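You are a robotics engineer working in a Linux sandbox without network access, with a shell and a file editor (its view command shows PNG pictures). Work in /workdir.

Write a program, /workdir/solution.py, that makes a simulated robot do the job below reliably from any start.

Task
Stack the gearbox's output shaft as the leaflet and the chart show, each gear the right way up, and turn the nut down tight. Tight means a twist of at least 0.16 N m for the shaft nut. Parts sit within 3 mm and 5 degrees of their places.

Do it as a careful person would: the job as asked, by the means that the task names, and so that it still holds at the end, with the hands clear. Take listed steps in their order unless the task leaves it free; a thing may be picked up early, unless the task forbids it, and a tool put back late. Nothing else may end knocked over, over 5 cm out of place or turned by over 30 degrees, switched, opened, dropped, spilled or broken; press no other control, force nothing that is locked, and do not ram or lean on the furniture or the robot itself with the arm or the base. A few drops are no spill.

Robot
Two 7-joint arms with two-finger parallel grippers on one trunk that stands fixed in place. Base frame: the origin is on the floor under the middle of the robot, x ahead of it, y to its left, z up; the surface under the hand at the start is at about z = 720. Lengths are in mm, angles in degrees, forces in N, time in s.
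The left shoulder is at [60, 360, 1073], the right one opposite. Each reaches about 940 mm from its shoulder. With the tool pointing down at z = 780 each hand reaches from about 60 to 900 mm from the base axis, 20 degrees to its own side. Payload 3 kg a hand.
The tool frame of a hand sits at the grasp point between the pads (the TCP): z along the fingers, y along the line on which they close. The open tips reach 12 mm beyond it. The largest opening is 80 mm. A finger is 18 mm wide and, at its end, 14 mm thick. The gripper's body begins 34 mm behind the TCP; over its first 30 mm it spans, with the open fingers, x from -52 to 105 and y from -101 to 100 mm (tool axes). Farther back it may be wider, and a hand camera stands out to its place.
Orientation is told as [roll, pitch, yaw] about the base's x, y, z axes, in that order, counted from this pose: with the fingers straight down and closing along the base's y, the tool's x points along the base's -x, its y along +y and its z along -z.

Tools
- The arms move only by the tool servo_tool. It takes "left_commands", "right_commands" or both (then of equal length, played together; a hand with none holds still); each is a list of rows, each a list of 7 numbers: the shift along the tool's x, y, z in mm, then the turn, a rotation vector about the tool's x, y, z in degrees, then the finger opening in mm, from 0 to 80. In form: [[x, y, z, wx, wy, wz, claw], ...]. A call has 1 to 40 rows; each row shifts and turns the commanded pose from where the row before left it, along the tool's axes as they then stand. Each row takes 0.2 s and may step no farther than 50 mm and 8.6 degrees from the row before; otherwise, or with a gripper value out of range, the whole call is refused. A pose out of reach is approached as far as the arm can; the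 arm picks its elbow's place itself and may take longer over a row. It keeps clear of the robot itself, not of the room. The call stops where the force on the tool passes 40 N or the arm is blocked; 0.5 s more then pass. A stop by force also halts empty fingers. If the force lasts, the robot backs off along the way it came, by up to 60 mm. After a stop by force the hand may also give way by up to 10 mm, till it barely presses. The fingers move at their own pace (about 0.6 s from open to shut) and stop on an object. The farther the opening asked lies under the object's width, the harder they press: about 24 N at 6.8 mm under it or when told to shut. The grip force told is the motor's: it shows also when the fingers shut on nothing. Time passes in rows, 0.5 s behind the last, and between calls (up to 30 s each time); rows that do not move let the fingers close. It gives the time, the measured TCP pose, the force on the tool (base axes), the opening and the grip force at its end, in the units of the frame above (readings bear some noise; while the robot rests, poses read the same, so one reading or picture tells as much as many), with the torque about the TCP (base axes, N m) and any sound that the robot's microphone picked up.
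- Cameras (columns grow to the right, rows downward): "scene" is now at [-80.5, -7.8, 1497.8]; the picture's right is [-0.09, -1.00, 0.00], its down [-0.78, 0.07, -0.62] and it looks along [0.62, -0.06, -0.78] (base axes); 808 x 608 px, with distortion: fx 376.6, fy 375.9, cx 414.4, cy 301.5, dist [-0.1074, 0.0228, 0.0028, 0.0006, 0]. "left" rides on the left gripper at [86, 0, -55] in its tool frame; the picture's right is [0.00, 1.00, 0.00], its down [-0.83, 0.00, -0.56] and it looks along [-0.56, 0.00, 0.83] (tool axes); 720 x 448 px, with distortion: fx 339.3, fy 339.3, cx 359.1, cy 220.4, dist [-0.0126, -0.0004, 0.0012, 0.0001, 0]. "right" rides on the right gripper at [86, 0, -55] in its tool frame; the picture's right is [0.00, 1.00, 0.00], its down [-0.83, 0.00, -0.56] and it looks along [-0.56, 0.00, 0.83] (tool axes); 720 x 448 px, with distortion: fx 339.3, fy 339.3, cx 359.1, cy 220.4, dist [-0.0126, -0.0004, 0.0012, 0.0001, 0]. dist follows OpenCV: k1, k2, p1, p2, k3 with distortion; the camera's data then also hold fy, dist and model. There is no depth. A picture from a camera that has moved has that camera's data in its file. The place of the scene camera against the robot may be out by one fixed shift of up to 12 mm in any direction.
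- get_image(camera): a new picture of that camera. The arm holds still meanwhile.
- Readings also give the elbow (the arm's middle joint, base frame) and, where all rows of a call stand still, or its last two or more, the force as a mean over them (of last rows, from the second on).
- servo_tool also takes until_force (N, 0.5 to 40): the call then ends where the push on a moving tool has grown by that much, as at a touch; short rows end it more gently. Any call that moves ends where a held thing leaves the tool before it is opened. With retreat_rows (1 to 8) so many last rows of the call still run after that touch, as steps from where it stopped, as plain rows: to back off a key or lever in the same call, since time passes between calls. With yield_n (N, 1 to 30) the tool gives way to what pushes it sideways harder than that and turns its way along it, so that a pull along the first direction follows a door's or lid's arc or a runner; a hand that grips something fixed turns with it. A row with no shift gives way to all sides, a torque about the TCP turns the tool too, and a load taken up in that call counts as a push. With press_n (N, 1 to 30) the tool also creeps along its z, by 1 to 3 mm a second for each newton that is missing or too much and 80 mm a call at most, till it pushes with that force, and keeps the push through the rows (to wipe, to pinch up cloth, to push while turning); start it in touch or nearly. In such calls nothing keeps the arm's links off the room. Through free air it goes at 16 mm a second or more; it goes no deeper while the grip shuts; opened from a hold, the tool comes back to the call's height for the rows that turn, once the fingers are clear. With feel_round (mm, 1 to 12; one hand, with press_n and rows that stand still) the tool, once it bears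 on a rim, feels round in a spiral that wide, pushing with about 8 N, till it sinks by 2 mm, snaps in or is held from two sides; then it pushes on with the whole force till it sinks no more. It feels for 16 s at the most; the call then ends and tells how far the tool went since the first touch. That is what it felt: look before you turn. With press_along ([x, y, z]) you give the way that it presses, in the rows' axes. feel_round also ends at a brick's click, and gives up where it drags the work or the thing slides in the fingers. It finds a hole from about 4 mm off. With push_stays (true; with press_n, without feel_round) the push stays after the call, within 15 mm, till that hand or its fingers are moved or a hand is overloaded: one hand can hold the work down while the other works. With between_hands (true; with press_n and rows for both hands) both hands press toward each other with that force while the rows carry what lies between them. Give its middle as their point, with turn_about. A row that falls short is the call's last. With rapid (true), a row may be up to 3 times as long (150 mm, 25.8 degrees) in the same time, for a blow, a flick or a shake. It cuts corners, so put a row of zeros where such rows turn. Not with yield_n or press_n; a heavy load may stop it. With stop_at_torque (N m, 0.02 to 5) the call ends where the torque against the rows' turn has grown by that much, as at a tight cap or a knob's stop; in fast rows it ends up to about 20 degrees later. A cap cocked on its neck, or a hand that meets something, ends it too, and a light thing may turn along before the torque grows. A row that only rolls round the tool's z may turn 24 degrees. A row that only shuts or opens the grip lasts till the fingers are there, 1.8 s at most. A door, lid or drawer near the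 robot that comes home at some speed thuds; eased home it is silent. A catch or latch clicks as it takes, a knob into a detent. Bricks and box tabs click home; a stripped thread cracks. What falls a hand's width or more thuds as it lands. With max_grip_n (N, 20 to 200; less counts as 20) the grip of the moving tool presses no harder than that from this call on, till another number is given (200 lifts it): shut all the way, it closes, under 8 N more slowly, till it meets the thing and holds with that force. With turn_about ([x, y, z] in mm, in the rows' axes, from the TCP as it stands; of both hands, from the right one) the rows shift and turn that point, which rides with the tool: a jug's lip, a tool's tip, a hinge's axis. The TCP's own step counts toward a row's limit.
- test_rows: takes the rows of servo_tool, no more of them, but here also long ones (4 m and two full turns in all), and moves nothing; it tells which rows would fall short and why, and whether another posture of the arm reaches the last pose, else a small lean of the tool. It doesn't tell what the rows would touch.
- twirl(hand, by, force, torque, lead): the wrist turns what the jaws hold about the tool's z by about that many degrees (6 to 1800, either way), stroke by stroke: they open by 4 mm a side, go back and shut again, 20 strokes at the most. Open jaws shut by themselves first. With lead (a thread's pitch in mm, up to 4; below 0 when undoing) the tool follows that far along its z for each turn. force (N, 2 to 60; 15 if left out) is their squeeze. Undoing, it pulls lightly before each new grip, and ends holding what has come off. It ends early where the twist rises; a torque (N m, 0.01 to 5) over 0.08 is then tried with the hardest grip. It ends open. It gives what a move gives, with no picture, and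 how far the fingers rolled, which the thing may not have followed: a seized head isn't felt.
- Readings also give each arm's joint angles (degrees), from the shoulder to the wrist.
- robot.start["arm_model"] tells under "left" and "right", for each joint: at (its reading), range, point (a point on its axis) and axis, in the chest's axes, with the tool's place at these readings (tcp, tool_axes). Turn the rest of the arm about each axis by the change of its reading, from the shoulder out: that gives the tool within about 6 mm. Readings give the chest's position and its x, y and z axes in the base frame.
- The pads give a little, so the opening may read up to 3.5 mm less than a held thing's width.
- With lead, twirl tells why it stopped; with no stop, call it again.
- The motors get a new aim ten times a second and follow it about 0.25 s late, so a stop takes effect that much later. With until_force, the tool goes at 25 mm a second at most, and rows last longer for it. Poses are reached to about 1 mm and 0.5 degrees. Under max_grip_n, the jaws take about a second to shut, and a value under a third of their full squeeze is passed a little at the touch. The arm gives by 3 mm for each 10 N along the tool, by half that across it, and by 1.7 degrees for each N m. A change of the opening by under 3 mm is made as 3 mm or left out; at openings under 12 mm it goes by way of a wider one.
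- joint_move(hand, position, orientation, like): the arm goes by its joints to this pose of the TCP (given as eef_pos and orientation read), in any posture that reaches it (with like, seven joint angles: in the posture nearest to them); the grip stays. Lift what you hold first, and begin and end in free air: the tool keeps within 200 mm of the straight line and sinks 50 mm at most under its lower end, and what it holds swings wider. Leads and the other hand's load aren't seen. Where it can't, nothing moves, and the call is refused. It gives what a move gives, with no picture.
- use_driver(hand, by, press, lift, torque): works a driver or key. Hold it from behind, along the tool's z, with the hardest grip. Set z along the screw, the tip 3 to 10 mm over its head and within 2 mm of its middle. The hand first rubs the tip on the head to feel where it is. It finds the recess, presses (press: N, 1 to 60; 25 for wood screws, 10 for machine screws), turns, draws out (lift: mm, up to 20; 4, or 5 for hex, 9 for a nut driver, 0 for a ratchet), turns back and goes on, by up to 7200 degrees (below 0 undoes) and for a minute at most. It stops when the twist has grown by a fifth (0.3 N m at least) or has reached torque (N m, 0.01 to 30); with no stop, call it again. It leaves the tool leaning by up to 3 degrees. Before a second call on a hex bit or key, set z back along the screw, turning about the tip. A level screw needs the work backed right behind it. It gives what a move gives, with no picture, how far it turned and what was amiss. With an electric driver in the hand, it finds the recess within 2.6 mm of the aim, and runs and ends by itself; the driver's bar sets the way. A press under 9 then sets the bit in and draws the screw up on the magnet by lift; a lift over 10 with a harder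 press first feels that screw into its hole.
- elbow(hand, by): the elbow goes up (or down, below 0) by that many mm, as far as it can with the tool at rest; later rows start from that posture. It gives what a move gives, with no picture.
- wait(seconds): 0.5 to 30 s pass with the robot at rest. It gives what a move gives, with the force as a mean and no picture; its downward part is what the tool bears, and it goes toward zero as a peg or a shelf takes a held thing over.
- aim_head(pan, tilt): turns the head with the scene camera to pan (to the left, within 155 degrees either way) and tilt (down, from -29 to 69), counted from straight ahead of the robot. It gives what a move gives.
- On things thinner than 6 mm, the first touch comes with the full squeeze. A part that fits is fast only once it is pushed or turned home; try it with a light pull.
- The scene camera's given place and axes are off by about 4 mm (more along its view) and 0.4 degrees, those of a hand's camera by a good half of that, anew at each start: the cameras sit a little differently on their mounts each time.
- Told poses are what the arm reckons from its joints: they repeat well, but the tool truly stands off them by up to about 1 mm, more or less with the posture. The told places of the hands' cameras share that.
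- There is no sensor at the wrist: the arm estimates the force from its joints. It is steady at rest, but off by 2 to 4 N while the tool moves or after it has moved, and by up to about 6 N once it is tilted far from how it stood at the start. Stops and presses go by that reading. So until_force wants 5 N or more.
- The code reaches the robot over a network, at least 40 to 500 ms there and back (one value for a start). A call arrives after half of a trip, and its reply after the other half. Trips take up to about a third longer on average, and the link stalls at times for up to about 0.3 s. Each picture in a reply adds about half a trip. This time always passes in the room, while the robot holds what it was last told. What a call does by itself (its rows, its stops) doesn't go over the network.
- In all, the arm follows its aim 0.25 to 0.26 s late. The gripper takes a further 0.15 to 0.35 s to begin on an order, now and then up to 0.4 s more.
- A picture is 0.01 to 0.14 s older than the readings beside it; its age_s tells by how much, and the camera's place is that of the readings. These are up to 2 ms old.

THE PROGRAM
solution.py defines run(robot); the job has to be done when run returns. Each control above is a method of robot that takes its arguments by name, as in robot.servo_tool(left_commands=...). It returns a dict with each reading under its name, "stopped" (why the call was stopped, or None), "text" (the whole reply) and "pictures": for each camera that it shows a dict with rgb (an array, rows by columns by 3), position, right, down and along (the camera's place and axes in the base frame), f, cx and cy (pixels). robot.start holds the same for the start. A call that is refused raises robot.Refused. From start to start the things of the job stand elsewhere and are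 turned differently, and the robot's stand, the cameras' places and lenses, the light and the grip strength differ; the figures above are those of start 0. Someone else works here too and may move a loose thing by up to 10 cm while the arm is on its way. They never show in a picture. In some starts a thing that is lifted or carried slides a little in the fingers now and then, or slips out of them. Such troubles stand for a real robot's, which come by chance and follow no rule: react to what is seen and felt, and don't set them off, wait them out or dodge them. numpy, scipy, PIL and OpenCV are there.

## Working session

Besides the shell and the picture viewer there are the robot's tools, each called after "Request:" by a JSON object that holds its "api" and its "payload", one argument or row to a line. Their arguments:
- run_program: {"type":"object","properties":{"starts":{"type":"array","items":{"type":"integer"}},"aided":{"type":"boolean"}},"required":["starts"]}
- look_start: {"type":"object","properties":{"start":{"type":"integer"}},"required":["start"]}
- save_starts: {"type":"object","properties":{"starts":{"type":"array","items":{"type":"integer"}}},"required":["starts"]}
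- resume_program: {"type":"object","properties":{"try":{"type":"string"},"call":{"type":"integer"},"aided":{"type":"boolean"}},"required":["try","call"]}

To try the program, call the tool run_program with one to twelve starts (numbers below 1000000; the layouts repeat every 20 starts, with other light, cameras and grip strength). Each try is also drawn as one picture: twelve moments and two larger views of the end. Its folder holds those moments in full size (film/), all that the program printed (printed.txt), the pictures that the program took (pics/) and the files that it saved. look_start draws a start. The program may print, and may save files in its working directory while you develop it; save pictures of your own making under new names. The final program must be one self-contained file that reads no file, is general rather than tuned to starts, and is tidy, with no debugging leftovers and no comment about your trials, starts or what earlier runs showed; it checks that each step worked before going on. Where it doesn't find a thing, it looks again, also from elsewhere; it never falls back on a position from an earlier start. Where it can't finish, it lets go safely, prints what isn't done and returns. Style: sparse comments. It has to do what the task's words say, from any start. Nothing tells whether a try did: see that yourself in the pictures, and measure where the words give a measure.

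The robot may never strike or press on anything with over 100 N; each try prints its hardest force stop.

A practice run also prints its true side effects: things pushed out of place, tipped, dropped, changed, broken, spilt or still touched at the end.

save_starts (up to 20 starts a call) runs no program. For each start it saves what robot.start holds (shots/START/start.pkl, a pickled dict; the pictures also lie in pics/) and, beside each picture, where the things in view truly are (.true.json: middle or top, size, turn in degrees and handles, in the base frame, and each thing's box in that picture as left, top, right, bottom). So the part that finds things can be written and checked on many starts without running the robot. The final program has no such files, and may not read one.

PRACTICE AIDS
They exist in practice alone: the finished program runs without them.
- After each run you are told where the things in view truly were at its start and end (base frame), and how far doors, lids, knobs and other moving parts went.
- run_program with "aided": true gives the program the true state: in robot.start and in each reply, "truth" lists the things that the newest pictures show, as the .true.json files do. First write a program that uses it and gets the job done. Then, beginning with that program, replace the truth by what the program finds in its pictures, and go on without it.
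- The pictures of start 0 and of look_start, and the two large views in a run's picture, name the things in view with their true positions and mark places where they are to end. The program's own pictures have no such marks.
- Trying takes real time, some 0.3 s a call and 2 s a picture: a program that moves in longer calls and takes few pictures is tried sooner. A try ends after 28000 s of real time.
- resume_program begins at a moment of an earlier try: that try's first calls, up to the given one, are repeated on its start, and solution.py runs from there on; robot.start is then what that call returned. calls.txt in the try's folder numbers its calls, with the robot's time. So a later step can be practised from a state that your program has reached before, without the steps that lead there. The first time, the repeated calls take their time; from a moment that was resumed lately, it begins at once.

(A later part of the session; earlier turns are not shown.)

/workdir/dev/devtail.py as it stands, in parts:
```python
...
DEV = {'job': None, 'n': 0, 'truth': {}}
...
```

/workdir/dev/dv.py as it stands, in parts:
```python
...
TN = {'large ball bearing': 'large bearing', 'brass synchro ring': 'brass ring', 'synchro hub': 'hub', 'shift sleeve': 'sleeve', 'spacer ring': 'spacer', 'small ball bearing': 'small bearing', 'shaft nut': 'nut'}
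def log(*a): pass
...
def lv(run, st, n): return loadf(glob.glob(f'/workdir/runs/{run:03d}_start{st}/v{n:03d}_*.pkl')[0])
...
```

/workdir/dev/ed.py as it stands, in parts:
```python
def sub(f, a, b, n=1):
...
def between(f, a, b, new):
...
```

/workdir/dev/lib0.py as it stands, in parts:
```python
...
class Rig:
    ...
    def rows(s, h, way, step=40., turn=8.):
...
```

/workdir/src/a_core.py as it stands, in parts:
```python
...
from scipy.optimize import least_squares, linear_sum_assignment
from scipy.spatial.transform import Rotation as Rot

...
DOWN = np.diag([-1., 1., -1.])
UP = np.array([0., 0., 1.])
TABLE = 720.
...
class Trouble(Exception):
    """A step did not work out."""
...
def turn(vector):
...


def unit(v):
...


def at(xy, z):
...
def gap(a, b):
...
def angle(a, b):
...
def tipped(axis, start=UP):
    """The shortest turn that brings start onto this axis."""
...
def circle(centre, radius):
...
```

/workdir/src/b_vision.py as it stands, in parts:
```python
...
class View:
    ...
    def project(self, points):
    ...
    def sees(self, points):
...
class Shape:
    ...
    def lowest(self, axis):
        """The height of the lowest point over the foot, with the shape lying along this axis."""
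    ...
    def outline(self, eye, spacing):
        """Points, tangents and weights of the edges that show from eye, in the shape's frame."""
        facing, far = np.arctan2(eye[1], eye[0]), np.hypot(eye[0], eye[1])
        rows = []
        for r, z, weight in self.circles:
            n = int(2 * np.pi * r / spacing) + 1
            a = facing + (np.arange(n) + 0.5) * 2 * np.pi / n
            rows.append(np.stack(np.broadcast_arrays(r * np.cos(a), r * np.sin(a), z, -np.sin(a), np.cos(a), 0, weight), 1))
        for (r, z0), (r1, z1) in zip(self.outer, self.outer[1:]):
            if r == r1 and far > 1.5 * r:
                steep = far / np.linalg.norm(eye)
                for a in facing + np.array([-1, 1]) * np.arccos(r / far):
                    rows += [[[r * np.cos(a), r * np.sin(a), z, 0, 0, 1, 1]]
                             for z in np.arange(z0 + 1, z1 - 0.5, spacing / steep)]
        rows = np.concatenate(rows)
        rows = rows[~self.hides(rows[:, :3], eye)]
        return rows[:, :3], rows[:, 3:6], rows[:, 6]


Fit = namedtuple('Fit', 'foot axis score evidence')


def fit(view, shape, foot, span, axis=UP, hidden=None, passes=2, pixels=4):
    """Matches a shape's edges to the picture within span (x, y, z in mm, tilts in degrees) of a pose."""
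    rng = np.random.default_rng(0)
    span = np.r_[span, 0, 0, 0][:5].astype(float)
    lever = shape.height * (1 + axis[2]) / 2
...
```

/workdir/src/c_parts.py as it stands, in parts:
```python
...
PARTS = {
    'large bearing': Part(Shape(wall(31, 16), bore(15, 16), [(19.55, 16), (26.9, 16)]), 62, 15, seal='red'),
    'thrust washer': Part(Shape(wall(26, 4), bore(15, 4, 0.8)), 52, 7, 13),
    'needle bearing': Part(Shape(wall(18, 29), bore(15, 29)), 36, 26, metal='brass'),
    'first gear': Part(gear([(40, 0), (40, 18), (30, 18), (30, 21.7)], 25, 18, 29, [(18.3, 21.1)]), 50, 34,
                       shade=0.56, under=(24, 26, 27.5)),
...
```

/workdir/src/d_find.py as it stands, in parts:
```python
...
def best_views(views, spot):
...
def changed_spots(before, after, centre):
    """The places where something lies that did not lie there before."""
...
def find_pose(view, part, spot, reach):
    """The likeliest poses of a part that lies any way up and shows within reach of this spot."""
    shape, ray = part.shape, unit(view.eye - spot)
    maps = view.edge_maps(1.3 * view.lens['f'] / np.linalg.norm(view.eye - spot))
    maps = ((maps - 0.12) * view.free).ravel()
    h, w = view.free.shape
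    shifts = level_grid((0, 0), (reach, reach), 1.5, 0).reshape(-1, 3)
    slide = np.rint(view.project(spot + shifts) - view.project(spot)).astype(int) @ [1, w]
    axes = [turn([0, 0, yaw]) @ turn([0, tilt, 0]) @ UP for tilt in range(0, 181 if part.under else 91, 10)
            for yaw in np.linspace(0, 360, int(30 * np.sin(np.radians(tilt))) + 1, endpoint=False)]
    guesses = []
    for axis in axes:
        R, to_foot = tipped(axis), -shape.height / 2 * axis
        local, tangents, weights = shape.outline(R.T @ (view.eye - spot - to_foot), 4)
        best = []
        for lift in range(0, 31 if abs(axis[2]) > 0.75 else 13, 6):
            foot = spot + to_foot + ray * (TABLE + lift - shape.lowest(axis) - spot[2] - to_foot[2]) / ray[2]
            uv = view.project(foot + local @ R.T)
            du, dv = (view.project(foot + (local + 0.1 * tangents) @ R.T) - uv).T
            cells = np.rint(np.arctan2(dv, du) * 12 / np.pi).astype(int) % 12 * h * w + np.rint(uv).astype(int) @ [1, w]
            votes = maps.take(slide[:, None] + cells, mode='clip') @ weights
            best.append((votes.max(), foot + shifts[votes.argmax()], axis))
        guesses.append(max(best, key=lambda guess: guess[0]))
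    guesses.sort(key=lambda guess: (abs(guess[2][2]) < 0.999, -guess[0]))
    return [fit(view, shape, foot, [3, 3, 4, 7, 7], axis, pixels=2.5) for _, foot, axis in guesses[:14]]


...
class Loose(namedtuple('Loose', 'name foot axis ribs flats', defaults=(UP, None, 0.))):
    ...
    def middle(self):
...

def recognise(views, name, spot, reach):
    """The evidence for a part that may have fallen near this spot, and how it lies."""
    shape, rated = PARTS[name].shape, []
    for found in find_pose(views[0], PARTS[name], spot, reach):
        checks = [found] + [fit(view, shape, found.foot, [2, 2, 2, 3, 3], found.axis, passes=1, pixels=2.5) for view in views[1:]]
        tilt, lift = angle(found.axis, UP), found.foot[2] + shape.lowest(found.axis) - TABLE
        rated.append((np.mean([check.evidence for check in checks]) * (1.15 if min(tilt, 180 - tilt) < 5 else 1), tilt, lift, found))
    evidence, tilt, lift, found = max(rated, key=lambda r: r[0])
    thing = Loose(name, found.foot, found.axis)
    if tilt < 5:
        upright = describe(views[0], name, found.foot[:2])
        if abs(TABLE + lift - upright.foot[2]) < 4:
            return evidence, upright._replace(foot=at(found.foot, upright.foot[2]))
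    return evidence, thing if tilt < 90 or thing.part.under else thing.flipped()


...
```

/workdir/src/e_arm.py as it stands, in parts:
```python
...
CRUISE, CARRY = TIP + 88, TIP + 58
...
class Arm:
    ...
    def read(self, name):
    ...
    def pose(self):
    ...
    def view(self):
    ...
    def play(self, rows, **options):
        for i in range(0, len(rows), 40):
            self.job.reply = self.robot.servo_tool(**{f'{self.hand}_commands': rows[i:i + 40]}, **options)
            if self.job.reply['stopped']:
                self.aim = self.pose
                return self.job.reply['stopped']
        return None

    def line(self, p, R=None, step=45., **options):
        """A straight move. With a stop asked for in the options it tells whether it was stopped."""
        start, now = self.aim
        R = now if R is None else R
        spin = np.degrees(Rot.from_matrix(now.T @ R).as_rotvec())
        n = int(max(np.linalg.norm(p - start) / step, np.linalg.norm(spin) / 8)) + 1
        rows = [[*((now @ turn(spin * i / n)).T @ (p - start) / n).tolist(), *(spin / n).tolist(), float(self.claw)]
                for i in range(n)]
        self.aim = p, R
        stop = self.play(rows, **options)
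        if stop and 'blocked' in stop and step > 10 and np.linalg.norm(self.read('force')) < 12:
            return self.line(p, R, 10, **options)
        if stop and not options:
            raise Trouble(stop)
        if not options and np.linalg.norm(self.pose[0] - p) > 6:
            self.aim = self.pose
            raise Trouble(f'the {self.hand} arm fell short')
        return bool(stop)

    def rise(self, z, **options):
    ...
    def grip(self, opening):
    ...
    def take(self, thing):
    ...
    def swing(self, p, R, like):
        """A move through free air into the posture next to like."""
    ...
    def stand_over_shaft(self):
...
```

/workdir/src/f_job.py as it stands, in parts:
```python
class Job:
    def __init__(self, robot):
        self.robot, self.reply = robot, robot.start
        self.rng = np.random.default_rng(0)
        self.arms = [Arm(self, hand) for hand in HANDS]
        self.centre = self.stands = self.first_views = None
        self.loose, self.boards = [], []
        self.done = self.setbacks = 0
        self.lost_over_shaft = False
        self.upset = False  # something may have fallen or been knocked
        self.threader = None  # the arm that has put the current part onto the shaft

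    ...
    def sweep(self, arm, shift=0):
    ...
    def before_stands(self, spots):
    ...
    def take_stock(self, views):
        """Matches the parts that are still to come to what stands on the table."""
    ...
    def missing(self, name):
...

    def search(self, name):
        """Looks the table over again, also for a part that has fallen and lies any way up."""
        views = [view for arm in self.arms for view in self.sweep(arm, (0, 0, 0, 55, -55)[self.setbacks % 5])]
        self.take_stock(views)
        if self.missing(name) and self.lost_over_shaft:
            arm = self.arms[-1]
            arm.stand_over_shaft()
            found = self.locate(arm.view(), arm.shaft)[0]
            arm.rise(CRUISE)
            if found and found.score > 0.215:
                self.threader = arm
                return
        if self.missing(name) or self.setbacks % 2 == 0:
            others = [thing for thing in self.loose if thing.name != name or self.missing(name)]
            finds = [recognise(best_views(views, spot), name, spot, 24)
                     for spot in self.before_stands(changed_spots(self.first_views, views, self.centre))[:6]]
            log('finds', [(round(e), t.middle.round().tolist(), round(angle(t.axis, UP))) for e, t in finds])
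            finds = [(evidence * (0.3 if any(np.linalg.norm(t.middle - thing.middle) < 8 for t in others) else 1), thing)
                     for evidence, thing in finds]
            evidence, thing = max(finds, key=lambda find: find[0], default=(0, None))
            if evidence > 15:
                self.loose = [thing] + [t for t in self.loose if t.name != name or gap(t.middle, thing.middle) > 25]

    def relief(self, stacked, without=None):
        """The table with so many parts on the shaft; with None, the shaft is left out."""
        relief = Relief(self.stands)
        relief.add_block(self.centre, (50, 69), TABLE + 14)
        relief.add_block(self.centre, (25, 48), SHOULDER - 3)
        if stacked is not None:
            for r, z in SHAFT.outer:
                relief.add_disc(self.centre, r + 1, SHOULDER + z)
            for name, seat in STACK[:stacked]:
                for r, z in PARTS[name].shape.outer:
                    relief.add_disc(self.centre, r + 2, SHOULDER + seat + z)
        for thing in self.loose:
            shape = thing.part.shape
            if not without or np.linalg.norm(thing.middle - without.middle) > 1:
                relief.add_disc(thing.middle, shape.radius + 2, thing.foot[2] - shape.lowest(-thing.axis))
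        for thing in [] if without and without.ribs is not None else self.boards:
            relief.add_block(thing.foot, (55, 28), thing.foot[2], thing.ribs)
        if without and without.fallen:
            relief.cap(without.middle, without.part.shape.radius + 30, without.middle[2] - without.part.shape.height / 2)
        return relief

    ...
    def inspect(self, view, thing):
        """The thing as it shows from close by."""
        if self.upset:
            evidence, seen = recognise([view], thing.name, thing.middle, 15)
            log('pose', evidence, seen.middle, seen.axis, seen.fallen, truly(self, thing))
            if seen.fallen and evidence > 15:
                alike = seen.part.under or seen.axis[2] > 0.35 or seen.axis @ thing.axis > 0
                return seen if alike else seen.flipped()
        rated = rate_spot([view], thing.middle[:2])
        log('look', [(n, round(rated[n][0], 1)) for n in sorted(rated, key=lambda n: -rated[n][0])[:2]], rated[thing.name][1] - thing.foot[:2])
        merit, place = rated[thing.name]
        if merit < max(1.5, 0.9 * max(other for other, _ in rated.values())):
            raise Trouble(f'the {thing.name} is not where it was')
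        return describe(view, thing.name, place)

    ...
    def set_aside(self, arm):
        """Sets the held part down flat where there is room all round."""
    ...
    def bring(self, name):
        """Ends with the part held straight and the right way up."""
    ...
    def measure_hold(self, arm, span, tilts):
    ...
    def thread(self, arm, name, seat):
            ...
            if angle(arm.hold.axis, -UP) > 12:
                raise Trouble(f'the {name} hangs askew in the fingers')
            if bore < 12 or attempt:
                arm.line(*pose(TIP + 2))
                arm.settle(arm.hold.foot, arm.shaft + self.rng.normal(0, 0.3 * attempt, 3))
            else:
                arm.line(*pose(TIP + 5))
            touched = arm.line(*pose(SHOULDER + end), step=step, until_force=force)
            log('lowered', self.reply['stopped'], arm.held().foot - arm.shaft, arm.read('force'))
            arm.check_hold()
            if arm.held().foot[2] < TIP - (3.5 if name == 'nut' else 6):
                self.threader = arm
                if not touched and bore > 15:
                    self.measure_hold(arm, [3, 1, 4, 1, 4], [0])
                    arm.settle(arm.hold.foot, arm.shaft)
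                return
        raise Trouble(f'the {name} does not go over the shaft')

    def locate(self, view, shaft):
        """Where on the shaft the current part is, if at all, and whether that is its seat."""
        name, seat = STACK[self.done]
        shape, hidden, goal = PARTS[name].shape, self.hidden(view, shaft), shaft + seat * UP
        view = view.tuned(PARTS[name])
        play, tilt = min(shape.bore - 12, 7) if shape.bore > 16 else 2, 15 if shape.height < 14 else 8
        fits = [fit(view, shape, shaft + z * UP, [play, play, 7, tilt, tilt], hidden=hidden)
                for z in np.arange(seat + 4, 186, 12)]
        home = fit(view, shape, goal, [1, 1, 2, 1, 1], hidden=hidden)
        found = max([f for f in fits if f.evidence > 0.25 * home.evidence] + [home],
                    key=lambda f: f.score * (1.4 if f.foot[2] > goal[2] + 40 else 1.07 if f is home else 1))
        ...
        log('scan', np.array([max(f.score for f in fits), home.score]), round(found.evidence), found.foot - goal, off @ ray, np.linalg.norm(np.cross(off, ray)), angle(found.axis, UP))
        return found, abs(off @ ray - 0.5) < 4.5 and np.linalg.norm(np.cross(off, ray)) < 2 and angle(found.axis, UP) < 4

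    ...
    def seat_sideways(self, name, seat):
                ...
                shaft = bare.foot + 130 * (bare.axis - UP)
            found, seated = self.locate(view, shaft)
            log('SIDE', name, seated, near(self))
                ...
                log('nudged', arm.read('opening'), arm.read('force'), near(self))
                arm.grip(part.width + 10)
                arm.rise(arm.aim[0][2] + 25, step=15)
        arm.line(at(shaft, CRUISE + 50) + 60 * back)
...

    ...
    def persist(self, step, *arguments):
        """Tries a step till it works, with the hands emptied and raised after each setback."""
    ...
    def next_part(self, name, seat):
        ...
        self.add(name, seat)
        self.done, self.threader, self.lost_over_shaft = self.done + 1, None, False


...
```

```bash
cd /workdir && for d in runs/009* runs/010* runs/011* runs/016*; do if [ -f $d/log.txt ]; then echo "== $d: $(grep -c TROUBLE $d/log.txt)"; grep TROUBLE $d/log.txt | cut -c1-190 | head -3; else echo "== $d (printed)"; grep -i -E "trouble|left the|slip" $d/printed.txt | cut -c1-190 | head -3; fi; done
```

```text
== runs/009_start1 (printed)
== runs/009_start10 (printed)
== runs/009_start12 (printed)
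== runs/009_start13 (printed)
== runs/009_start17 (printed)
== runs/009_start18 (printed)
== runs/009_start19 (printed)
== runs/009_start3 (printed)
== runs/009_start5 (printed)
== runs/009_start7 (printed)
== runs/010_start0: 3
[230 v34] TROUBLE stopped (right hand): the held thing left the tool; the commanded pose is now the measured one
[305 v45] TROUBLE the right arm fell short
[332 v51] TROUBLE no first gear was found
== runs/010_start13: 4
[75 v19] TROUBLE stopped (left hand): the held thing left the tool; the commanded pose is now the measured one
[217 v35] TROUBLE the fingers met something beside the thrust washer
[258 v42] TROUBLE the fingers met something beside the thrust washer
== runs/010_start3: 3
[143 v26] TROUBLE the fingers met something beside the thrust washer
[178 v33] TROUBLE the fingers met something beside the thrust washer
[213 v40] TROUBLE the fingers met something beside the thrust washer
== runs/010_start5: 4
[57 v19] TROUBLE the large bearing is not where it was
[178 v34] TROUBLE the fingers met something beside the thrust washer
[216 v41] TROUBLE the fingers met something beside the thrust washer
== runs/011_start0: 4
[217 v32] TROUBLE the needle bearing is not where it was
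[345 v51] TROUBLE stopped in row 4 (left hand): the held thing left the tool; the commanded pose is now the measured one
[386 v58] TROUBLE stopped in row 6 (left hand): the held thing left the tool; the commanded pose is now the measured one
== runs/011_start13: 1
[70 v19] TROUBLE the large bearing cannot be taken as planned
== runs/011_start3: 2
[91 v20] TROUBLE stopped in row 3 (left hand): the force on the tool passed its limit at 40 N (the readings are from after the stop); the commanded pose is now the measured one
[450 v68] TROUBLE stopped in row 5 (left hand): the held thing left the tool; the commanded pose is now the measured one
== runs/011_start5: 0
== runs/016_start20: 0
== runs/016_start21: 1
[290 v47] TROUBLE the fingers met something beside the sleeve
== runs/016_start22: 4
[165 v29] TROUBLE the fingers met something beside the needle bearing
[205 v36] TROUBLE the fingers met something beside the needle bearing
[266 v46] TROUBLE the needle bearing is not in the fingers
== runs/016_start24: 1
[191 v29] TROUBLE stopped in row 3 (right hand): the held thing left the tool; the commanded pose is now the measured one
```

```bash
cd /workdir && W=200 dev/lg 016 24 . | grep -B3 -A8 TROUBLE; echo; W=200 dev/lg 011 0 . | grep -B2 -A4 'left the'; echo;  W=200 dev/lg 011 3 . | grep -B2 -A4 'left the'; echo; W=200 dev/lg 010 0 . | grep -B2 -A4 'left the'; W=200 dev/lg 010 13 . | grep -B2 -A4 'left the'
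```

```text
[179 v28] plan needle bearing [-126.8 -32.87] right -0.08 [0. 0. 0.] [39. 33. -0. 130. -0. 18. 39.]
[184 v29] look [(needle bearing, (13.6)), (large bearing, (0.0))] [-0.57 -0.61]
[190 v29] grip 35.0 34.5 [-1.1 1.3 2.8] [0.25 -0.19 26.1] [38. 33. 1. 130. -2. 18. 40.]
[191 v29] TROUBLE stopped in row 3 (right hand): the held thing left the tool; the commanded pose is now the measured one
[223 v35] stock 15 15 [10.3 23.3 9.7 15.2 11.4 9.7 10.3 11.1 11. 12.9 11.8 9.4 15.2 8.7 5.1]
[223 v35] plan needle bearing [-127.69 -31.71] right -0.58 [0. 0. 60.] [39. 33. -0. 130. -0. 18. -21.]
[234 v36] pose 233.67 [467.66 -33.12 734.5] [0. 0. 1.] False [(true, [468.0, -32.0, 734.0], 0)]
[234 v36] look [(needle bearing, (14.0)), (large bearing, (0.0))] [1.04 -0.75]
[242 v36] grip 35.3 34.6 [-0.9 0.4 0.1] [-0.24 0.05 25.4] [29. 33. 7. 129. -13. 18. -12.]
[248 v37] hold [0.18 -0.56 -0.56] [0.26 0.42] [0.43 0.42 0.41 0.27 0.21]
[253 v37] lowered None [0.37 -0.05 130.96] [-1.2 -1.2 0.3]
[253 v38] hold [0. 0. 0.] [0.26 0.42] [0.48]

[337 v51] look [(hub, (10.6)), (thrust washer, (2.3))] [0.31 0.46]
[342 v51] grip 55.6 23.9 [-0.8 -1. -0.3] [-0.23 -0.23 -0.1] [24.3 41.7 -0.1 113.2 0.3 25.1 39.]
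[345 v51] TROUBLE stopped in row 4 (left hand): the held thing left the tool; the commanded pose is now the measured one
[365 v57] stock 12 12 [18.91 11.36 11.1 8.83 14.9 13.13 13.4 6.06 9.08 12.5 8.58 4.57]
[365 v57] plan hub [62.28 113.18] left 0.95 [0. 0. 15.] [41. 44. -16. 112. 24. 28. 23.]
[378 v58] look [(hub, (10.1)), (thrust washer, (2.4))] [-0.86 0.32]
[383 v58] grip 55.3 24.2 [-0.6 -1.4 1.2] [-0.53 0.4 -0.3] [41.7 43.7 -16.2 112. 24.7 27.7 22.7]
[386 v58] TROUBLE stopped in row 6 (left hand): the held thing left the tool; the commanded pose is now the measured one
[407 v64] stock 12 12 [10.66 11.28 10.84 8.65 14.46 9.45 12.97 6.25 9.2 12.3 8.38 4.39]
[407 v64] plan hub [80.75 71.75] left 2.76 [0. 0. -150.] [27. 46. -0. 104. -0. 30. -123.]
[420 v65] look [(hub, (12.0)), (thrust washer, (3.1))] [-0.89 -1.75]
[422 v65] TROUBLE stopped in row 3 (left hand): the arm was blocked; the commanded pose is now the measured one

[443 v68] look [(second gear, (7.8)), (first gear, (5.5))] [-0.52 -0.02]
[447 v68] grip 49.1 35.9 [-0.1 -0.5 1.3] [0.39 0.02 0.3] [22.7 24.8 0.3 144.9 -1. 10.2 24.]
[450 v68] TROUBLE stopped in row 5 (left hand): the held thing left the tool; the commanded pose is now the measured one
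[467 v74] stock 8 8 [12.87 9.8 12.04 8.49 7.11 11.09 9.18 4.16]
[467 v74] plan second gear [-113.55 439.61] left 0.36 [0. 0. 15.] [-5. 20. 0. 158. 0. 2. 10.]
[476 v75] look [(second gear, (5.6)), (first gear, (3.7))] [-0.47 -0.69]
[481 v75] grip 49.1 36.6 [-0.1 -1.3 1.8] [0.4 0.06 0.] [-4.2 19.8 -0.2 157.6 0.1 2.8 10.5]

[220 v34] look [(first gear, (15.1)), (second gear, (14.5))] [1.17 -0.69]
[226 v34] grip 49.3 23.5 [0. -0.2 1.1] [-0.18 0.31 0.2] [6.7 27.8 -0.1 138.3 -0.9 13.8 7.6]
[230 v34] TROUBLE stopped (right hand): the held thing left the tool; the commanded pose is now the measured one
[252 v40] stock 14 14 [20.43 11.14 18.76 11.44 11.14 8.32 18.3 13.29 13.56 5.92 9.51 12.73 8.59 4.64]
[252 v40] plan first gear [28.06 -138.7] right -0.06 [0. 0. 15.] [23. 35. -0. 123. -0. 22. 8.]
[262 v41] look [(first gear, (14.1)), (second gear, (13.9))] [-0.04 -0.38]
[267 v41] grip 49.3 24.2 [-0.7 -2.3 -0.2] [-0.39 0.34 0.2] [23.2 34.8 0.2 122.9 -1.1 22.3 9.5]
[70 v19] grip 61.4 28.4 [-0.5 0.5 -0.4] [-0.56 0.47 0.75] [23.4 62.7 -5.8 68.3 26.6 69. 35.9]
[74 v19] aside large bearing [-111.38 378.18] 68.17
[75 v19] TROUBLE stopped (left hand): the held thing left the tool; the commanded pose is now the measured one
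[97 v25] stock 17 17 [12.84 12.77 18.61 20.65 8.29 14.06 9.47 8.29 18.61 18.72 12.77 10.87 7.5 7.58 14.43 6.65 4.01]
[97 v25] plan large bearing [80.96 146.52] left 0.56 [0. 0. -75.] [-5. 46. 15. 106. -21. 31. -51.]
[109 v26] look [(large bearing, (10.3)), (spacer, (3.9))] [-1.78 -2.93]
[114 v26] grip 61.6 28.3 [0.8 0.4 0.3] [0.24 0.49 -0.2] [-4.2 46.3 14.5 105.9 -21.3 30.5 -50.2]
```

```bash
cd /workdir && cat dev/lo.py; for s in 20 21 22 24; do echo == $s; W=200 dev/lg 016 $s 'scan|SEAT|SIDE' | awk '/scan/{n=split($0,a," "); al=a[n-2]; cr=a[n-1]; ti=a[n]} /SEAT|SIDE/{printf "%s:%s%s=%s(%s,%s,%s) ", ($3=="SIDE"?"s":"t"), substr($4,1,5), "", ($0 ~ / True /?"T":"F"), al, cr, ti} END{print ""}'; done
```

```text
exec(open('/workdir/dev/dv.py').read())
L=[]
def log(*a):
    global C
    if a[0]=='colour': C=a[1]
    else: L[:] = a
fs = sorted(f for r in sys.argv[1:] for f in glob.glob(f'/workdir/runs/{r}_*/v*_add.pkl') + glob.glob(f'/workdir/runs/{r}_*/v*_seat_sideways.pkl'))
st={}
for f in fs:
    v = loadf(f); d = v.d; j = fake(v); name, seat = STACK[d['done']]
    ts = [t for t in d['truth'] or [] if TN.get(t['name'], t['name']) == name and gap(t['centre'], j.centre) < 25]
    if not ts: continue
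    t = max(ts, key=lambda t: t['centre'][2]); shaft = d['shaft']
    if 'side' in f and seat < 100:
        bare = fit(v, SHAFT, shaft, [4, 4, 3, 0.7, 0.7], hidden=lambda points: points[:, 2] < SHOULDER + seat + 50, passes=3)
        shaft = bare.foot + 130 * (bare.axis - UP)
    found, ok = j.locate(v, shaft); m = np.array(L[-3:])
    tz = t['centre'][2] - PARTS[name].shape.height / 2 - SHOULDER - seat
    txy = np.array(t['centre'][:2]) - np.round(j.centre / 5) * 5
    true = abs(tz) < 1.6 and min(t['tilt'], 180 - t['tilt']) < 3 and np.hypot(*txy) < 1.5
    if ok != true or (not true and tz < 30): print(f[14:], name, 'true', true, txy, f'{tz:.1f}', t['tilt'], 'mine', ok, m)
    if true:
        e = st.setdefault(d['done'], dict(m=[], s=[], a=[])); e['m'].append(m); e['s'].append((*found[2:], -C))
        if 'add' in f or d['done'] == 0:
            j.done += 1; C=0; g, ok2 = j.locate(v, shaft); g = g or (0,0,0,0); st.setdefault(j.done, dict(m=[], s=[], a=[]))['a'].append((*g[2:], -C))
for k in sorted(st):
    e = st[k]; m = np.array(e['m'] or [[0,0,0]])
    print(k, STACK[k][0][:10], 'along', m[:,0].min().round(1), m.max(0).round(1), 'present', np.min(e['s'] or [[0,0]], 0), 'absent', np.max(e['a'] or [[0,0,0]], 0))
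== 20
t:large=F(78.02,35.65,1.44) s:large=F(79.58,32.06,1.59) s:large=T(1.27,1.18,0.64) t:thrus=T(-0.29,1.35,1.16) t:needl=T(-0.93,0.46,1.07) t:first=T(1.12,0.64,2.37) t:brass=T(1.24,0.42,2.05) t:hub=T(1.34,0.49,1.09) t:sleev=F(7.76,7.03,9.31) s:sleev=F(9.64,3.52,9.92) s:sleev=T(0.30,0.86,1.09) t:brass=T(1.90,0.74,1.84) t:needl=T(0.98,0.08,0.93) t:secon=T(1.87,0.68,0.67) t:thrus=T(2.05,0.37,1.19) t:third=T(1.84,0.37,1.19) t:space=T(0.86,0.29,0.21) t:fourt=T(1.22,0.20,0.04) t:small=T(0.76,0.35,0.14) t:nut=T(0.72,0.09,0.11) 
== 21
t:large=F(79.66,35.15,2.45) s:large=F(79.68,33.37,2.53) s:large=T(0.43,1.03,1.05) t:thrus=F(5.22,1.16,22.71) s:thrus=T(0.37,0.82,1.69) s:thrus=T(1.28,0.56,2.40) t:needl=T(-1.34,0.73,1.88) t:first=T(1.89,0.39,1.81) t:brass=T(0.59,0.30,1.00) t:hub=T(0.81,0.40,0.49) t:sleev=T(-0.42,0.47,1.52) t:brass=T(1.93,0.59,2.00) t:needl=T(1.00,0.72,2.19) t:secon=T(0.82,1.14,1.07) t:thrus=T(0.84,0.45,0.98) t:third=T(2.03,0.60,1.03) t:space=T(0.57,0.37,0.45) t:fourt=T(0.06,0.44,0.36) t:small=T(0.16,0.21,0.14) t:nut=T(1.01,0.33,0.10) 
== 22
t:large=F(78.21,33.34,0.68) s:large=F(77.71,32.96,0.41) s:large=T(0.55,1.03,1.05) t:thrus=T(-1.54,1.27,1.13) t:needl=T(-1.94,0.59,1.69) t:first=T(2.10,1.09,1.89) t:brass=T(2.00,0.79,0.63) t:hub=T(1.13,0.29,0.13) t:sleev=T(0.08,0.44,0.71) t:brass=T(3.09,1.64,2.06) t:needl=T(-1.45,0.19,2.00) t:secon=F(4.50,3.60,4.73) s:secon=T(4.27,0.94,1.90) s:secon=F(23.43,8.35,11.85) s:secon=T(1.40,0.99,1.26) t:thrus=T(2.54,0.03,0.75) t:third=T(2.09,0.64,1.02) t:space=T(1.27,0.35,0.28) t:fourt=T(0.12,0.59,0.56) t:small=T(0.68,0.25,0.11) t:nut=T(0.70,0.13,0.23) 
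== 24
t:large=F(78.09,34.51,1.81) s:large=F(78.32,33.15,1.69) s:large=T(1.22,1.01,1.41) t:thrus=T(-0.60,0.93,0.20) t:needl=T(-0.43,0.05,0.75) t:first=T(2.05,0.37,1.30) t:brass=T(-1.09,0.64,0.83) t:hub=T(1.36,0.45,1.41) t:sleev=T(0.51,1.27,2.24) t:brass=T(-0.15,0.61,1.01) t:needl=T(-0.02,0.51,0.43) t:secon=T(0.07,0.93,1.38) t:thrus=T(1.38,0.57,0.99) t:third=T(0.85,0.54,1.24) t:space=T(0.55,0.23,0.25) t:fourt=T(0.55,0.05,0.19) t:small=T(0.36,0.18,0.21) t:nut=T(1.06,0.40,0.63) 
```

```bash
cd /workdir && cat > /tmp/e.py <<'EOF'
exec(open('/workdir/dev/ed.py').read())
sub('src/e_arm.py', """        if stop and 'blocked' in stop and step > 10 and np.linalg.norm(self.read('force')) < 12:
            return self.line(p, R, 10, **options)
""", "")
sub('src/e_arm.py', """            if self.job.reply['stopped']:
                self.aim = self.pose
""", """            if self.job.reply['stopped']:
                log('stop', self.job.reply['stopped'][:75], self.pose[0] - at(self.job.centre, TABLE), self.read('force'))
                self.aim = self.pose
""")
sub('src/f_job.py', "def locate(self, view, shaft):", "def locate(self, view, shaft, leeway=4.5):")
sub('src/f_job.py', "abs(off @ ray - 0.5) < 4.5 and", "abs(off @ ray - 0.5) < leeway and")
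sub('src/f_job.py', "found, seated = self.locate(view, shaft)", "found, seated = self.locate(view, shaft, 3)")
sub('src/f_job.py', "arm.grip(part.width + 10)\n                arm.rise", "arm.grip(max(part.width, arm.read('opening')) + 10)\n                arm.rise")
sub('src/f_job.py', "log('lowered', self.reply['stopped'], ", "log('lowered', touched, ")

# outline without doubled lines, colour support
sub('src/b_vision.py', """        return rows[:, :3], rows[:, 3:6], rows[:, 6]
""", """        return rows[:, :3], rows[:, 3:6], rows[:, 6]

    def drawing(self, eye, foot, axis, spacing):
        \"\"\"The outline at a pose, with lines that fall together in the picture counted once.\"\"\"
        R = tipped(axis)
        points, tangents, weights = self.outline(R.T @ (eye - foot), spacing)
        points = foot + points @ R.T
        flat = unit(points - eye) * np.linalg.norm(foot - eye) / spacing
        return points, tangents @ R.T, 3 * spacing * weights / np.exp(-cdist(flat, flat, 'sqeuclidean')).sum(1)
""")
sub('src/a_core.py', "from scipy.spatial.transform", "from scipy.spatial.distance import cdist\nfrom scipy.spatial.transform")
between('src/d_find.py', "    for axis in axes:\n", "    guesses.sort(", """    for axis in axes:
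        start, best = spot - shape.height / 2 * axis, []
        points, tangents, weights = shape.drawing(view.eye, start, axis, 3)
        for lift in range(0, 31 if abs(axis[2]) > 0.75 else 13, 6):
            move = ray * (TABLE + lift - shape.lowest(axis) - start[2]) / ray[2]
            uv = view.project(points + move)
            du, dv = (view.project(points + move + 0.1 * tangents) - uv).T
            cells = np.rint(np.arctan2(dv, du) * 12 / np.pi).astype(int) % 12 * h * w + np.rint(uv).astype(int) @ [1, w]
            votes = maps.take(slide[:, None] + cells, mode='clip') @ weights
            best.append((votes.max(), start + move + shifts[votes.argmax()], axis))
        guesses.append(max(best, key=lambda guess: guess[0]))
""")
between('src/d_find.py', "def recognise(", "    evidence, tilt, lift, found = max(", """def support(view, part, found):
    \"\"\"How much of a part's outline and colour the picture bears out.\"\"\"
    shape = part.shape
    points, tangents, weights = shape.drawing(view.eye, found.foot, found.axis, 1.5)
    edges = view.edges(points, tangents, np.array([0.]))[0][:, 0]
    core = np.array([circle(z * shape.height * UP, (shape.bore + shape.outer[-1, 0]) / 2) for z in (0.2, 0.5, 0.8)])
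    tints = view.tints(found.foot + core @ tipped(found.axis).T)
    foreign = tints['table'] + (tints['board'] + tints['brass'] if part.metal == 'steel' else tints['steel'])
    return (edges - 0.14) @ (weights * view.sees(points)) * (1 - foreign.mean())


def recognise(views, name, spot, reach):
    \"\"\"The evidence for a part that may have fallen near this spot, and how it lies.\"\"\"
    part, rated = PARTS[name], []
    for found in find_pose(views[0], part, spot, reach):
        checks = [found] + [fit(view, part.shape, found.foot, [2, 2, 2, 3, 3], found.axis, passes=1, pixels=2.5) for view in views[1:]]
        evidence = np.mean([support(view, part, check) for view, check in zip(views, checks)])
        tilt, lift = angle(found.axis, UP), found.foot[2] + part.shape.lowest(found.axis) - TABLE
        rated.append((evidence * (1.15 if min(tilt, 180 - tilt) < 5 else 1), tilt, lift, found))
""")
between('src/f_job.py', "    def search(self, name):", "    def relief(", '''    def search(self, name):
        """Looks the table over again, also for a part that has fallen and lies any way up."""
        views = [view for arm in self.arms for view in self.sweep(arm)]
        self.take_stock(views)
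        if self.missing(name) and self.lost_over_shaft:
            arm = self.arms[-1]
            arm.stand_over_shaft()
            found = self.locate(arm.view(), arm.shaft)[0]
            arm.rise(CRUISE)
            if found and found.score > 0.215:
                self.threader = arm
                return
        if self.misses and self.setbacks % 2 == 0:
            self.loose = [thing for thing in self.loose if thing.name != name or gap(thing.middle, self.misses[-1]) > 10]
        if self.missing(name):
            self.find_fallen(views, name)
        if self.missing(name):
            self.take_stock([view for arm in self.arms for view in self.sweep(arm, self.rng.choice([-60, 60, 120]))])

    def find_fallen(self, views, name):
        def doubt(point):
            return sum(gap(point, other) < 12 for other in self.misses + [thing.middle for thing in self.loose])

        spots = sorted(self.before_stands(changed_spots(self.first_views, views, self.centre)), key=doubt)
        finds = [recognise(best_views(views, spot), name, spot, 24) for spot in spots[:5]]
        log('finds', [(round(e), t.middle.round().tolist(), round(angle(t.axis, UP)), doubt(t.middle)) for e, t in finds])
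        evidence, thing = max(finds, key=lambda find: find[0] * 0.4 ** doubt(find[1].middle), default=(0, None))
        if evidence > 12:
            self.loose.insert(0, thing)

''')
sub('src/f_job.py', "        self.loose, self.boards = [], []\n", "        self.loose, self.boards = [], []\n        self.misses = []  # where the current part was looked for in vain\n")
sub('src/f_job.py', "            raise Trouble(f'the {thing.name} is not where it was')", "            self.misses.append(thing.middle)\n            raise Trouble(f'the {thing.name} is not where it was')")
sub('src/f_job.py', "self.done, self.threader, self.lost_over_shaft = self.done + 1, None, False", "self.done, self.threader, self.lost_over_shaft, self.misses = self.done + 1, None, False, []")
EOF
python3 /tmp/e.py
cat > dev/drop.py <<'EOF'


# ---- drop harness: no stacking; each kind is dropped once and recovered
_rise = Arm.rise
def inject(self):
    j, rng = self.job, DEV['rng']
    DEV['drop'] = False
    name = self.hold.name
    p, R = self.aim
    tilt = rng.uniform(0, DEV['tilt'])
    z = rng.uniform(max(p[2] + 30, TABLE + 70 + 2.2 * tilt), CARRY)
    f = rng.uniform(0, 0.6) if rng.random() < 0.4 else 0
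    if f: z = CARRY
    a = rng.uniform(0, 6.3)
    try:
        _rise(self, z)
        self.line(at(p[:2] + f * (j.centre - p[:2]), z), R @ turn(tilt * np.array([0.5 * np.cos(a), np.sin(a), 0])))
    except Trouble as t:
        log('inject trouble', t)
    d = self.aim[1].T @ (unit(at(j.centre - p[:2], 0)) * rng.uniform(10, 30) if f else 15 * UP)
    w = float(self.read('opening'))
    self.play([[*d.tolist(), 0, 0, 0, min(80, w + 8)]] * 4)
    self.aim = self.pose
    self.play([[0, 0, 0, 0, 0, 0, 0]])
    log('DROP', name, round(z - TABLE), round(tilt), round(f, 2))
    raise Trouble('injected')
def _r(self, z, **o):
    if z == CARRY and self.hold and DEV.get('drop'): inject(self)
    return _rise(self, z, **o)
Arm.rise = _r
_stock = Job.take_stock
_ov = Job.overlook
def _o(self, *a):
    v = _ov(self, *a)
    for t in DEV['truth'] or []: DEV.setdefault('all', {})[(t['name'], *t['centre'])] = t
    return v
def _s(self, views):
    _stock(self, views)
    odd = [(TN.get(t['name'], t['name']), t['centre'], t['tilt']) for t in DEV.pop('all', {}).values() if TN.get(t['name'], t['name']) in PARTS and gap(t['centre'], self.centre) > 10
           and (t['tilt'] > 3 or not any(gap(t['centre'], l.middle) < 6 and l.name == TN.get(t['name'], t['name']) for l in self.loose))]
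    log('ODD', odd)
Job.overlook, Job.take_stock = _o, _s
EOF
cat > dev/drop1.py <<'EOF'
def run(robot):
    job = Job(robot)
    DEV['rng'] = rng = np.random.default_rng(int(robot.start['pictures']['scene']['rgb'].sum()))
    DEV['tilt'] = 45
    job.persist(job.prepare)
    def step(name):
        if job.setbacks > 4: return log('GIVEUP', name)
        if job.setbacks or job.missing(name): job.search(name)
        arm = job.bring(name)
        arm.swing(at(arm.shaft, CARRY), DOWN, arm.posture)
        job.measure_hold(arm, [5, 2, 6, 2, 6], (0, -11, 11, -22, 22))
        log('GOT', name, job.setbacks, [(t['name'], t['tilt']) for t in DEV['truth'] if t['centre'][2] > 940])
        job.set_aside(arm)
    for name in rng.permutation(list(PARTS)):
        DEV['drop'], job.misses = True, []
        job.persist(step, str(name))
EOF
python3 dev/build.py dev/drop.py dev/drop1.py
cat > /tmp/t.py <<'EOF'
exec(open('/workdir/dev/dv.py').read())
for n, name, spot in ((36,'needle bearing',[683,112,734]),(43,'needle bearing',[369,291,747]),(64,'first gear',[564,-311,734]),(68,'brass ring',[711,254,737]),(72,'hub',[456,-48,728]),(76,'sleeve',[689,-395,730]),(88,'second gear',[581,242,734]),(95,'thrust washer',[687,438,735]),(99,'third gear',[465,106,731]),(102,'spacer',[464,-192,726]),(105,'fourth gear',[580,-113,730]),(108,'small bearing',[436,-285,727]),(111,'nut washer',[718,-83,734]),(114,'nut',[504,-400,726])):
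    v = lv(16,22,n); t=time.time()
    e, th = recognise([v], name, np.array(spot,float), 15)
    print(name, round(e), th.middle, round(angle(th.axis,UP)), round(time.time()-t,1))
EOF
OMP_NUM_THREADS=1 python3 /tmp/t.py
```

```text
1478 lines
needle bearing 192 [683.32 112.03 734.5 ] 0 1.5
needle bearing 2 [367.71 297.29 739.15] 65 1.3
first gear 304 [ 563.87 -310.32  734.5 ] 0 4.2
brass ring 318 [710.8  253.92 737.  ] 0 1.8
hub 224 [455.24 -47.96 728.  ] 0 1.2
sleeve 429 [ 688.53 -395.02  730.  ] 0 3.9
second gear 109 [580.33 241.6  734.5 ] 0 3.6
thrust washer 239 [687.67 436.56 735.  ] 0 1.5
third gear 98 [464.17 105.87 730.5 ] 0 2.8
spacer 114 [ 463.42 -192.57  726.  ] 0 1.3
fourth gear 134 [ 579.37 -112.92  730.  ] 0 2.2
small bearing 426 [ 435.48 -284.56  727.  ] 0 1.8
nut washer 157 [717.64 -81.79 734.5 ] 0 1.0
nut 61 [ 503.77 -400.53  726.5 ] 0 1.3
```

Request:
{"api": "run_program", "payload": {
  "starts": [26,28,29,31],
  "aided": true
}}

```text
start 26: the program ran to its end; ended at 2199 s after 1050 calls; force stops 0; side effects: w hub was dropped, not set down; w third was dropped, not set down; w first was dropped, not set down; w sleeve was dropped, not set down; w bearing low was dropped, not set down; w fourth was dropped, not set down; picture: runs/017_start26/film.png
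truly, at the start (base frame, mm): large ball bearing middle [514.0, 434.0, 728.0], turned 53.0 degrees; thrust washer middle [675.0, -282.0, 735.0], turned -97.0 degrees; needle bearing middle [491.0, -265.0, 734.0], turned -113.0 degrees; first gear middle [453.0, -131.0, 734.0], turned 32.0 degrees; brass synchro ring middle [660.0, 215.0, 737.0], turned -102.0 degrees; synchro hub middle [432.0, -6.0, 728.0], turned -137.0 degrees; shift sleeve middle [516.0, -357.0, 730.0], turned -72.0 degrees; brass synchro ring middle [679.0, 308.0, 737.0], turned -102.0 degrees; needle bearing middle [395.0, 437.0, 734.0], turned -119.0 degrees; second gear middle [416.0, 283.0, 734.0], turned -41.0 degrees; thrust washer middle [697.0, 397.0, 735.0], turned -102.0 degrees; third gear middle [449.0, 139.0, 731.0], turned 146.0 degrees; spacer ring middle [589.0, -224.0, 726.0], turned -82.0 degrees; fourth gear middle [687.0, -55.0, 730.0], turned 96.0 degrees; small ball bearing middle [403.0, -403.0, 727.0], turned 85.0 degrees; nut washer middle [685.0, -198.0, 734.0], turned -97.0 degrees
truly, at the end (base frame, mm): 
90 step 0 TROUBLE injected
201 step 0 TROUBLE injected
297 step 0 TROUBLE the needle bearing is not in the fingers
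362 step 0 TROUBLE injected
467 step 0 TROUBLE injected
534 step 0 TROUBLE there is no room to set the brass ring down
While backing off: there is no room to set the brass ring down.
While backing off: there is no room to set the brass ring down.
While backing off: there is no room to set the brass ring down.
601 step 0 TROUBLE there is no room to set the brass ring down
While backing off: there is no room to set the brass ring down.
While backing off: there is no room to set the brass ring down.
While backing off: there is no room to set the brass ring down.
666 step 0 TROUBLE no brass ring was found
741 step 0 TROUBLE no brass ring was found
784 step 0 TROUBLE injected
880 step 0 TROUBLE injected
945 step 0 TROUBLE there is no room to set the thrust washer down
While backing off: there is no room to set the thrust washer down.
While backing off: there is no room to set the thrust washer down.
While backing off: there is no room to set the thrust washer down.
1001 step 0 TROUBLE the thrust washer is not in the fingers
1065 step 0 TROUBLE the thrust washer is not in the fingers
1132 step 0 TROUBLE the thrust washer is not in the fingers
1170 step 0 TROUBLE injected
1272 step 0 TROUBLE injected
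1374 step 0 TROUBLE injected
1503 step 0 TROUBLE injected
1599 step 0 TROUBLE injected
1704 step 0 TROUBLE injected
1803 step 0 TROUBLE injected
1904 step 0 TROUBLE injected
1963 step 0 TROUBLE stopped in row 3 (right hand): the held thing left the tool; the commanded pose is now the measured one
2034 step 0 TROUBLE no nut was found
2108 step 0 TROUBLE no nut was found
2183 step 0 TROUBLE no nut was found

start 28: the program ran to its end; ended at 1687 s after 929 calls; force stops 0; side effects: w second on the floor; w shaft nut on the floor; w sleeve was dropped, not set down; w third was dropped, not set down; w bearing top was dropped, not set down; w fourth was dropped, not set down; picture: runs/017_start28/film.png
truly, at the start (base frame, mm): large ball bearing middle [605.0, 347.0, 728.0], turned 15.0 degrees; thrust washer middle [727.0, -296.0, 735.0], turned -91.0 degrees; needle bearing middle [611.0, -180.0, 734.0], turned -159.0 degrees; first gear middle [607.0, -330.0, 734.0], turned 139.0 degrees; brass synchro ring middle [727.0, 131.0, 737.0], turned -94.0 degrees; synchro hub middle [468.0, 44.0, 728.0], turned 1.0 degrees; shift sleeve middle [552.0, -522.0, 730.0], turned -31.0 degrees; brass synchro ring middle [734.0, 226.0, 737.0], turned -94.0 degrees; needle bearing middle [538.0, 440.0, 734.0], turned 58.0 degrees; second gear middle [499.0, 329.0, 734.0], turned 158.0 degrees; thrust washer middle [740.0, 316.0, 735.0], turned -94.0 degrees; third gear middle [519.0, 137.0, 731.0], turned -105.0 degrees; spacer ring middle [739.0, -54.0, 726.0], turned -103.0 degrees; fourth gear middle [484.0, -219.0, 730.0], turned 113.0 degrees; small ball bearing middle [469.0, -375.0, 727.0], turned -153.0 degrees; nut washer middle [729.0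, -211.0, 734.0], turned -91.0 degrees
truly, at the end (base frame, mm): 
77 step 0 TROUBLE injected
136 step 0 TROUBLE stopped in row 7 (left hand): the held thing left the tool; the commanded pose is now the measured one
221 step 0 TROUBLE injected
311 step 0 TROUBLE injected
357 step 0 TROUBLE the nut is not where it was
383 step 0 TROUBLE the nut is out of reach
  return _methods._mean(a, axis=axis, dtype=dtype,
  ret = um.true_divide(
459 step 0 TROUBLE the nut is out of reach
486 step 0 TROUBLE the nut is out of reach
525 step 0 TROUBLE injected
612 step 0 TROUBLE injected
698 step 0 TROUBLE injected
792 step 0 TROUBLE injected
880 step 0 TROUBLE injected
931 step 0 TROUBLE the second gear is not where it was
961 step 0 TROUBLE the second gear is out of reach
1004 step 0 TROUBLE the second gear is out of reach
1048 step 0 TROUBLE the second gear is out of reach
1098 step 0 TROUBLE injected
1183 step 0 TROUBLE injected
1269 step 0 TROUBLE injected
1355 step 0 TROUBLE injected
1457 step 0 TROUBLE injected
1531 step 0 TROUBLE stopped in row 4 (right hand): the held thing left the tool; the commanded pose is now the measured one
1619 step 0 TROUBLE injected

start 29: the program ran to its end; ended at 1730 s after 953 calls; force stops 0; side effects: w hub was dropped, not set down; w third was dropped, not set down; w second was dropped, not set down; w bearing low was dropped, not set down; w first was dropped, not set down; w fourth was dropped, not set down; picture: runs/017_start29/film.png
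truly, at the start (base frame, mm): large ball bearing middle [624.0, 212.0, 728.0], turned 99.0 degrees; thrust washer middle [740.0, -300.0, 735.0], turned -93.0 degrees; needle bearing middle [723.0, 63.0, 734.0], turned 96.0 degrees; first gear middle [528.0, -246.0, 734.0], turned -180.0 degrees; brass synchro ring middle [718.0, 165.0, 737.0], turned -98.0 degrees; synchro hub middle [504.0, 70.0, 728.0], turned 166.0 degrees; shift sleeve middle [601.0, -415.0, 730.0], turned 116.0 degrees; brass synchro ring middle [731.0, 260.0, 737.0], turned -98.0 degrees; needle bearing middle [441.0, 176.0, 734.0], turned -40.0 degrees; second gear middle [510.0, 301.0, 734.0], turned 117.0 degrees; thrust washer middle [744.0, 349.0, 735.0], turned -98.0 degrees; third gear middle [596.0, 104.0, 731.0], turned 109.0 degrees; spacer ring middle [438.0, -140.0, 726.0], turned -67.0 degrees; fourth gear middle [741.0, -90.0, 730.0], turned 69.0 degrees; small ball bearing middle [548.0, -128.0, 727.0], turned -171.0 degrees; nut washer middle [745.0, -215.0, 734.0], turned -93.0 degrees
truly, at the end (base frame, mm): 
78 step 0 TROUBLE injected
165 step 0 TROUBLE injected
255 step 0 TROUBLE injected
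298 step 0 TROUBLE the thrust washer is not where it was
403 step 0 TROUBLE injected
486 step 0 TROUBLE injected
577 step 0 TROUBLE injected
662 step 0 TROUBLE injected
810 step 0 TROUBLE injected
910 step 0 TROUBLE injected
965 step 0 TROUBLE there is no room to set the nut washer down
While backing off: there is no room to set the nut washer down.
While backing off: there is no room to set the nut washer down.
While backing off: there is no room to set the nut washer down.
1008 step 0 TROUBLE the nut washer is out of reach
1094 step 0 TROUBLE injected
1156 step 0 TROUBLE stopped in row 7 (right hand): the held thing left the tool; the commanded pose is now the measured one
1248 step 0 TROUBLE injected
1376 step 0 TROUBLE injected
1402 step 0 TROUBLE the large bearing is out of reach
1435 step 0 TROUBLE the large bearing is out of reach
1466 step 0 TROUBLE the large bearing is out of reach
1500 step 0 TROUBLE the large bearing is out of reach
1532 step 0 TROUBLE injected
1665 step 0 TROUBLE injected

start 31: the program ran to its end; ended at 1625 s after 903 calls; force stops 0; side effects: w washer on the floor; w sleeve was dropped, not set down; w bearing low was dropped, not set down; w hub was dropped, not set down; w bearing top was dropped, not set down; w fourth was dropped, not set down; picture: runs/017_start31/film.png
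truly, at the start (base frame, mm): large ball bearing middle [510.0, 549.0, 728.0], turned -148.0 degrees; thrust washer middle [615.0, -135.0, 735.0], turned -90.0 degrees; needle bearing middle [602.0, 38.0, 734.0], turned -151.0 degrees; first gear middle [469.0, -66.0, 734.0], turned -79.0 degrees; brass synchro ring middle [631.0, 305.0, 737.0], turned -91.0 degrees; synchro hub middle [627.0, 213.0, 728.0], turned -74.0 degrees; shift sleeve middle [610.0, -243.0, 730.0], turned 47.0 degrees; brass synchro ring middle [632.0, 400.0, 737.0], turned -91.0 degrees; needle bearing middle [369.0, 390.0, 734.0], turned -58.0 degrees; second gear middle [397.0, 268.0, 734.0], turned 89.0 degrees; thrust washer middle [633.0, 490.0, 735.0], turned -91.0 degrees; third gear middle [513.0, 301.0, 731.0], turned -113.0 degrees; spacer ring middle [338.0, -29.0, 726.0], turned -97.0 degrees; fourth gear middle [410.0, 69.0, 730.0], turned -172.0 degrees; small ball bearing middle [396.0, 180.0, 727.0], turned 113.0 degrees; nut washer middle [615.0, -50.0, 734.0], turned -90.0 degrees
truly, at the end (base frame, mm): large ball bearing middle [526.0, 490.0, 728.0], turned -59.0 degrees; thrust washer middle [544.0, 389.0, 722.0], turned -13.0 degrees; needle bearing middle [390.0, -161.0, 734.0], turned 35.0 degrees; first gear middle [494.0, -26.0, 734.0], turned 18.0 degrees; brass synchro ring middle [432.0, 553.0, 724.0], turned -14.0 degrees; synchro hub middle [363.0, -78.0, 728.0], turned 55.0 degrees; shift sleeve middle [589.0, -268.0, 730.0], turned 68.0 degrees; brass synchro ring middle [632.0, 400.0, 737.0], turned -91.0 degrees; needle bearing middle [369.0, 390.0, 734.0], turned -58.0 degrees; second gear middle [420.0, -257.0, 734.0], turned -87.0 degrees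; thrust washer middle [633.0, 490.0, 735.0], turned -91.0 degrees; third gear middle [392.0, 292.0, 731.0], turned -129.0 degrees; spacer ring middle [471.0, 406.0, 726.0], turned -100.0 degrees; fourth gear middle [378.0, 18.0, 730.0], turned -172.0 degrees; small ball bearing middle [547.0, 598.0, 727.0], turned 112.0 degrees; shaft nut middle [509.0, -213.0, 726.0], turned 90.0 degrees
77 step 0 TROUBLE injected
163 step 0 TROUBLE injected
196 step 0 TROUBLE the nut is out of reach
308 step 0 TROUBLE injected
364 step 0 TROUBLE there is no room to set the nut washer down
While backing off: there is no room to set the nut washer down.
While backing off: there is no room to set the nut washer down.
While backing off: there is no room to set the nut washer down.
421 step 0 TROUBLE the nut washer is not where it was
473 step 0 TROUBLE the nut washer is not where it was
500 step 0 TROUBLE the nut washer is out of reach
537 step 0 TROUBLE injected
636 step 0 TROUBLE injected
723 step 0 TROUBLE injected
808 step 0 TROUBLE injected
891 step 0 TROUBLE injected
984 step 0 TROUBLE injected
1071 step 0 TROUBLE injected
1174 step 0 TROUBLE injected
1270 step 0 TROUBLE injected
1363 step 0 TROUBLE injected
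1421 step 0 TROUBLE stopped (right hand): the held thing left the tool; the commanded pose is now the measured one
1470 step 0 TROUBLE stopped in row 3 (right hand): the held thing left the tool; the commanded pose is now the measured one
1561 step 0 TROUBLE injected
```

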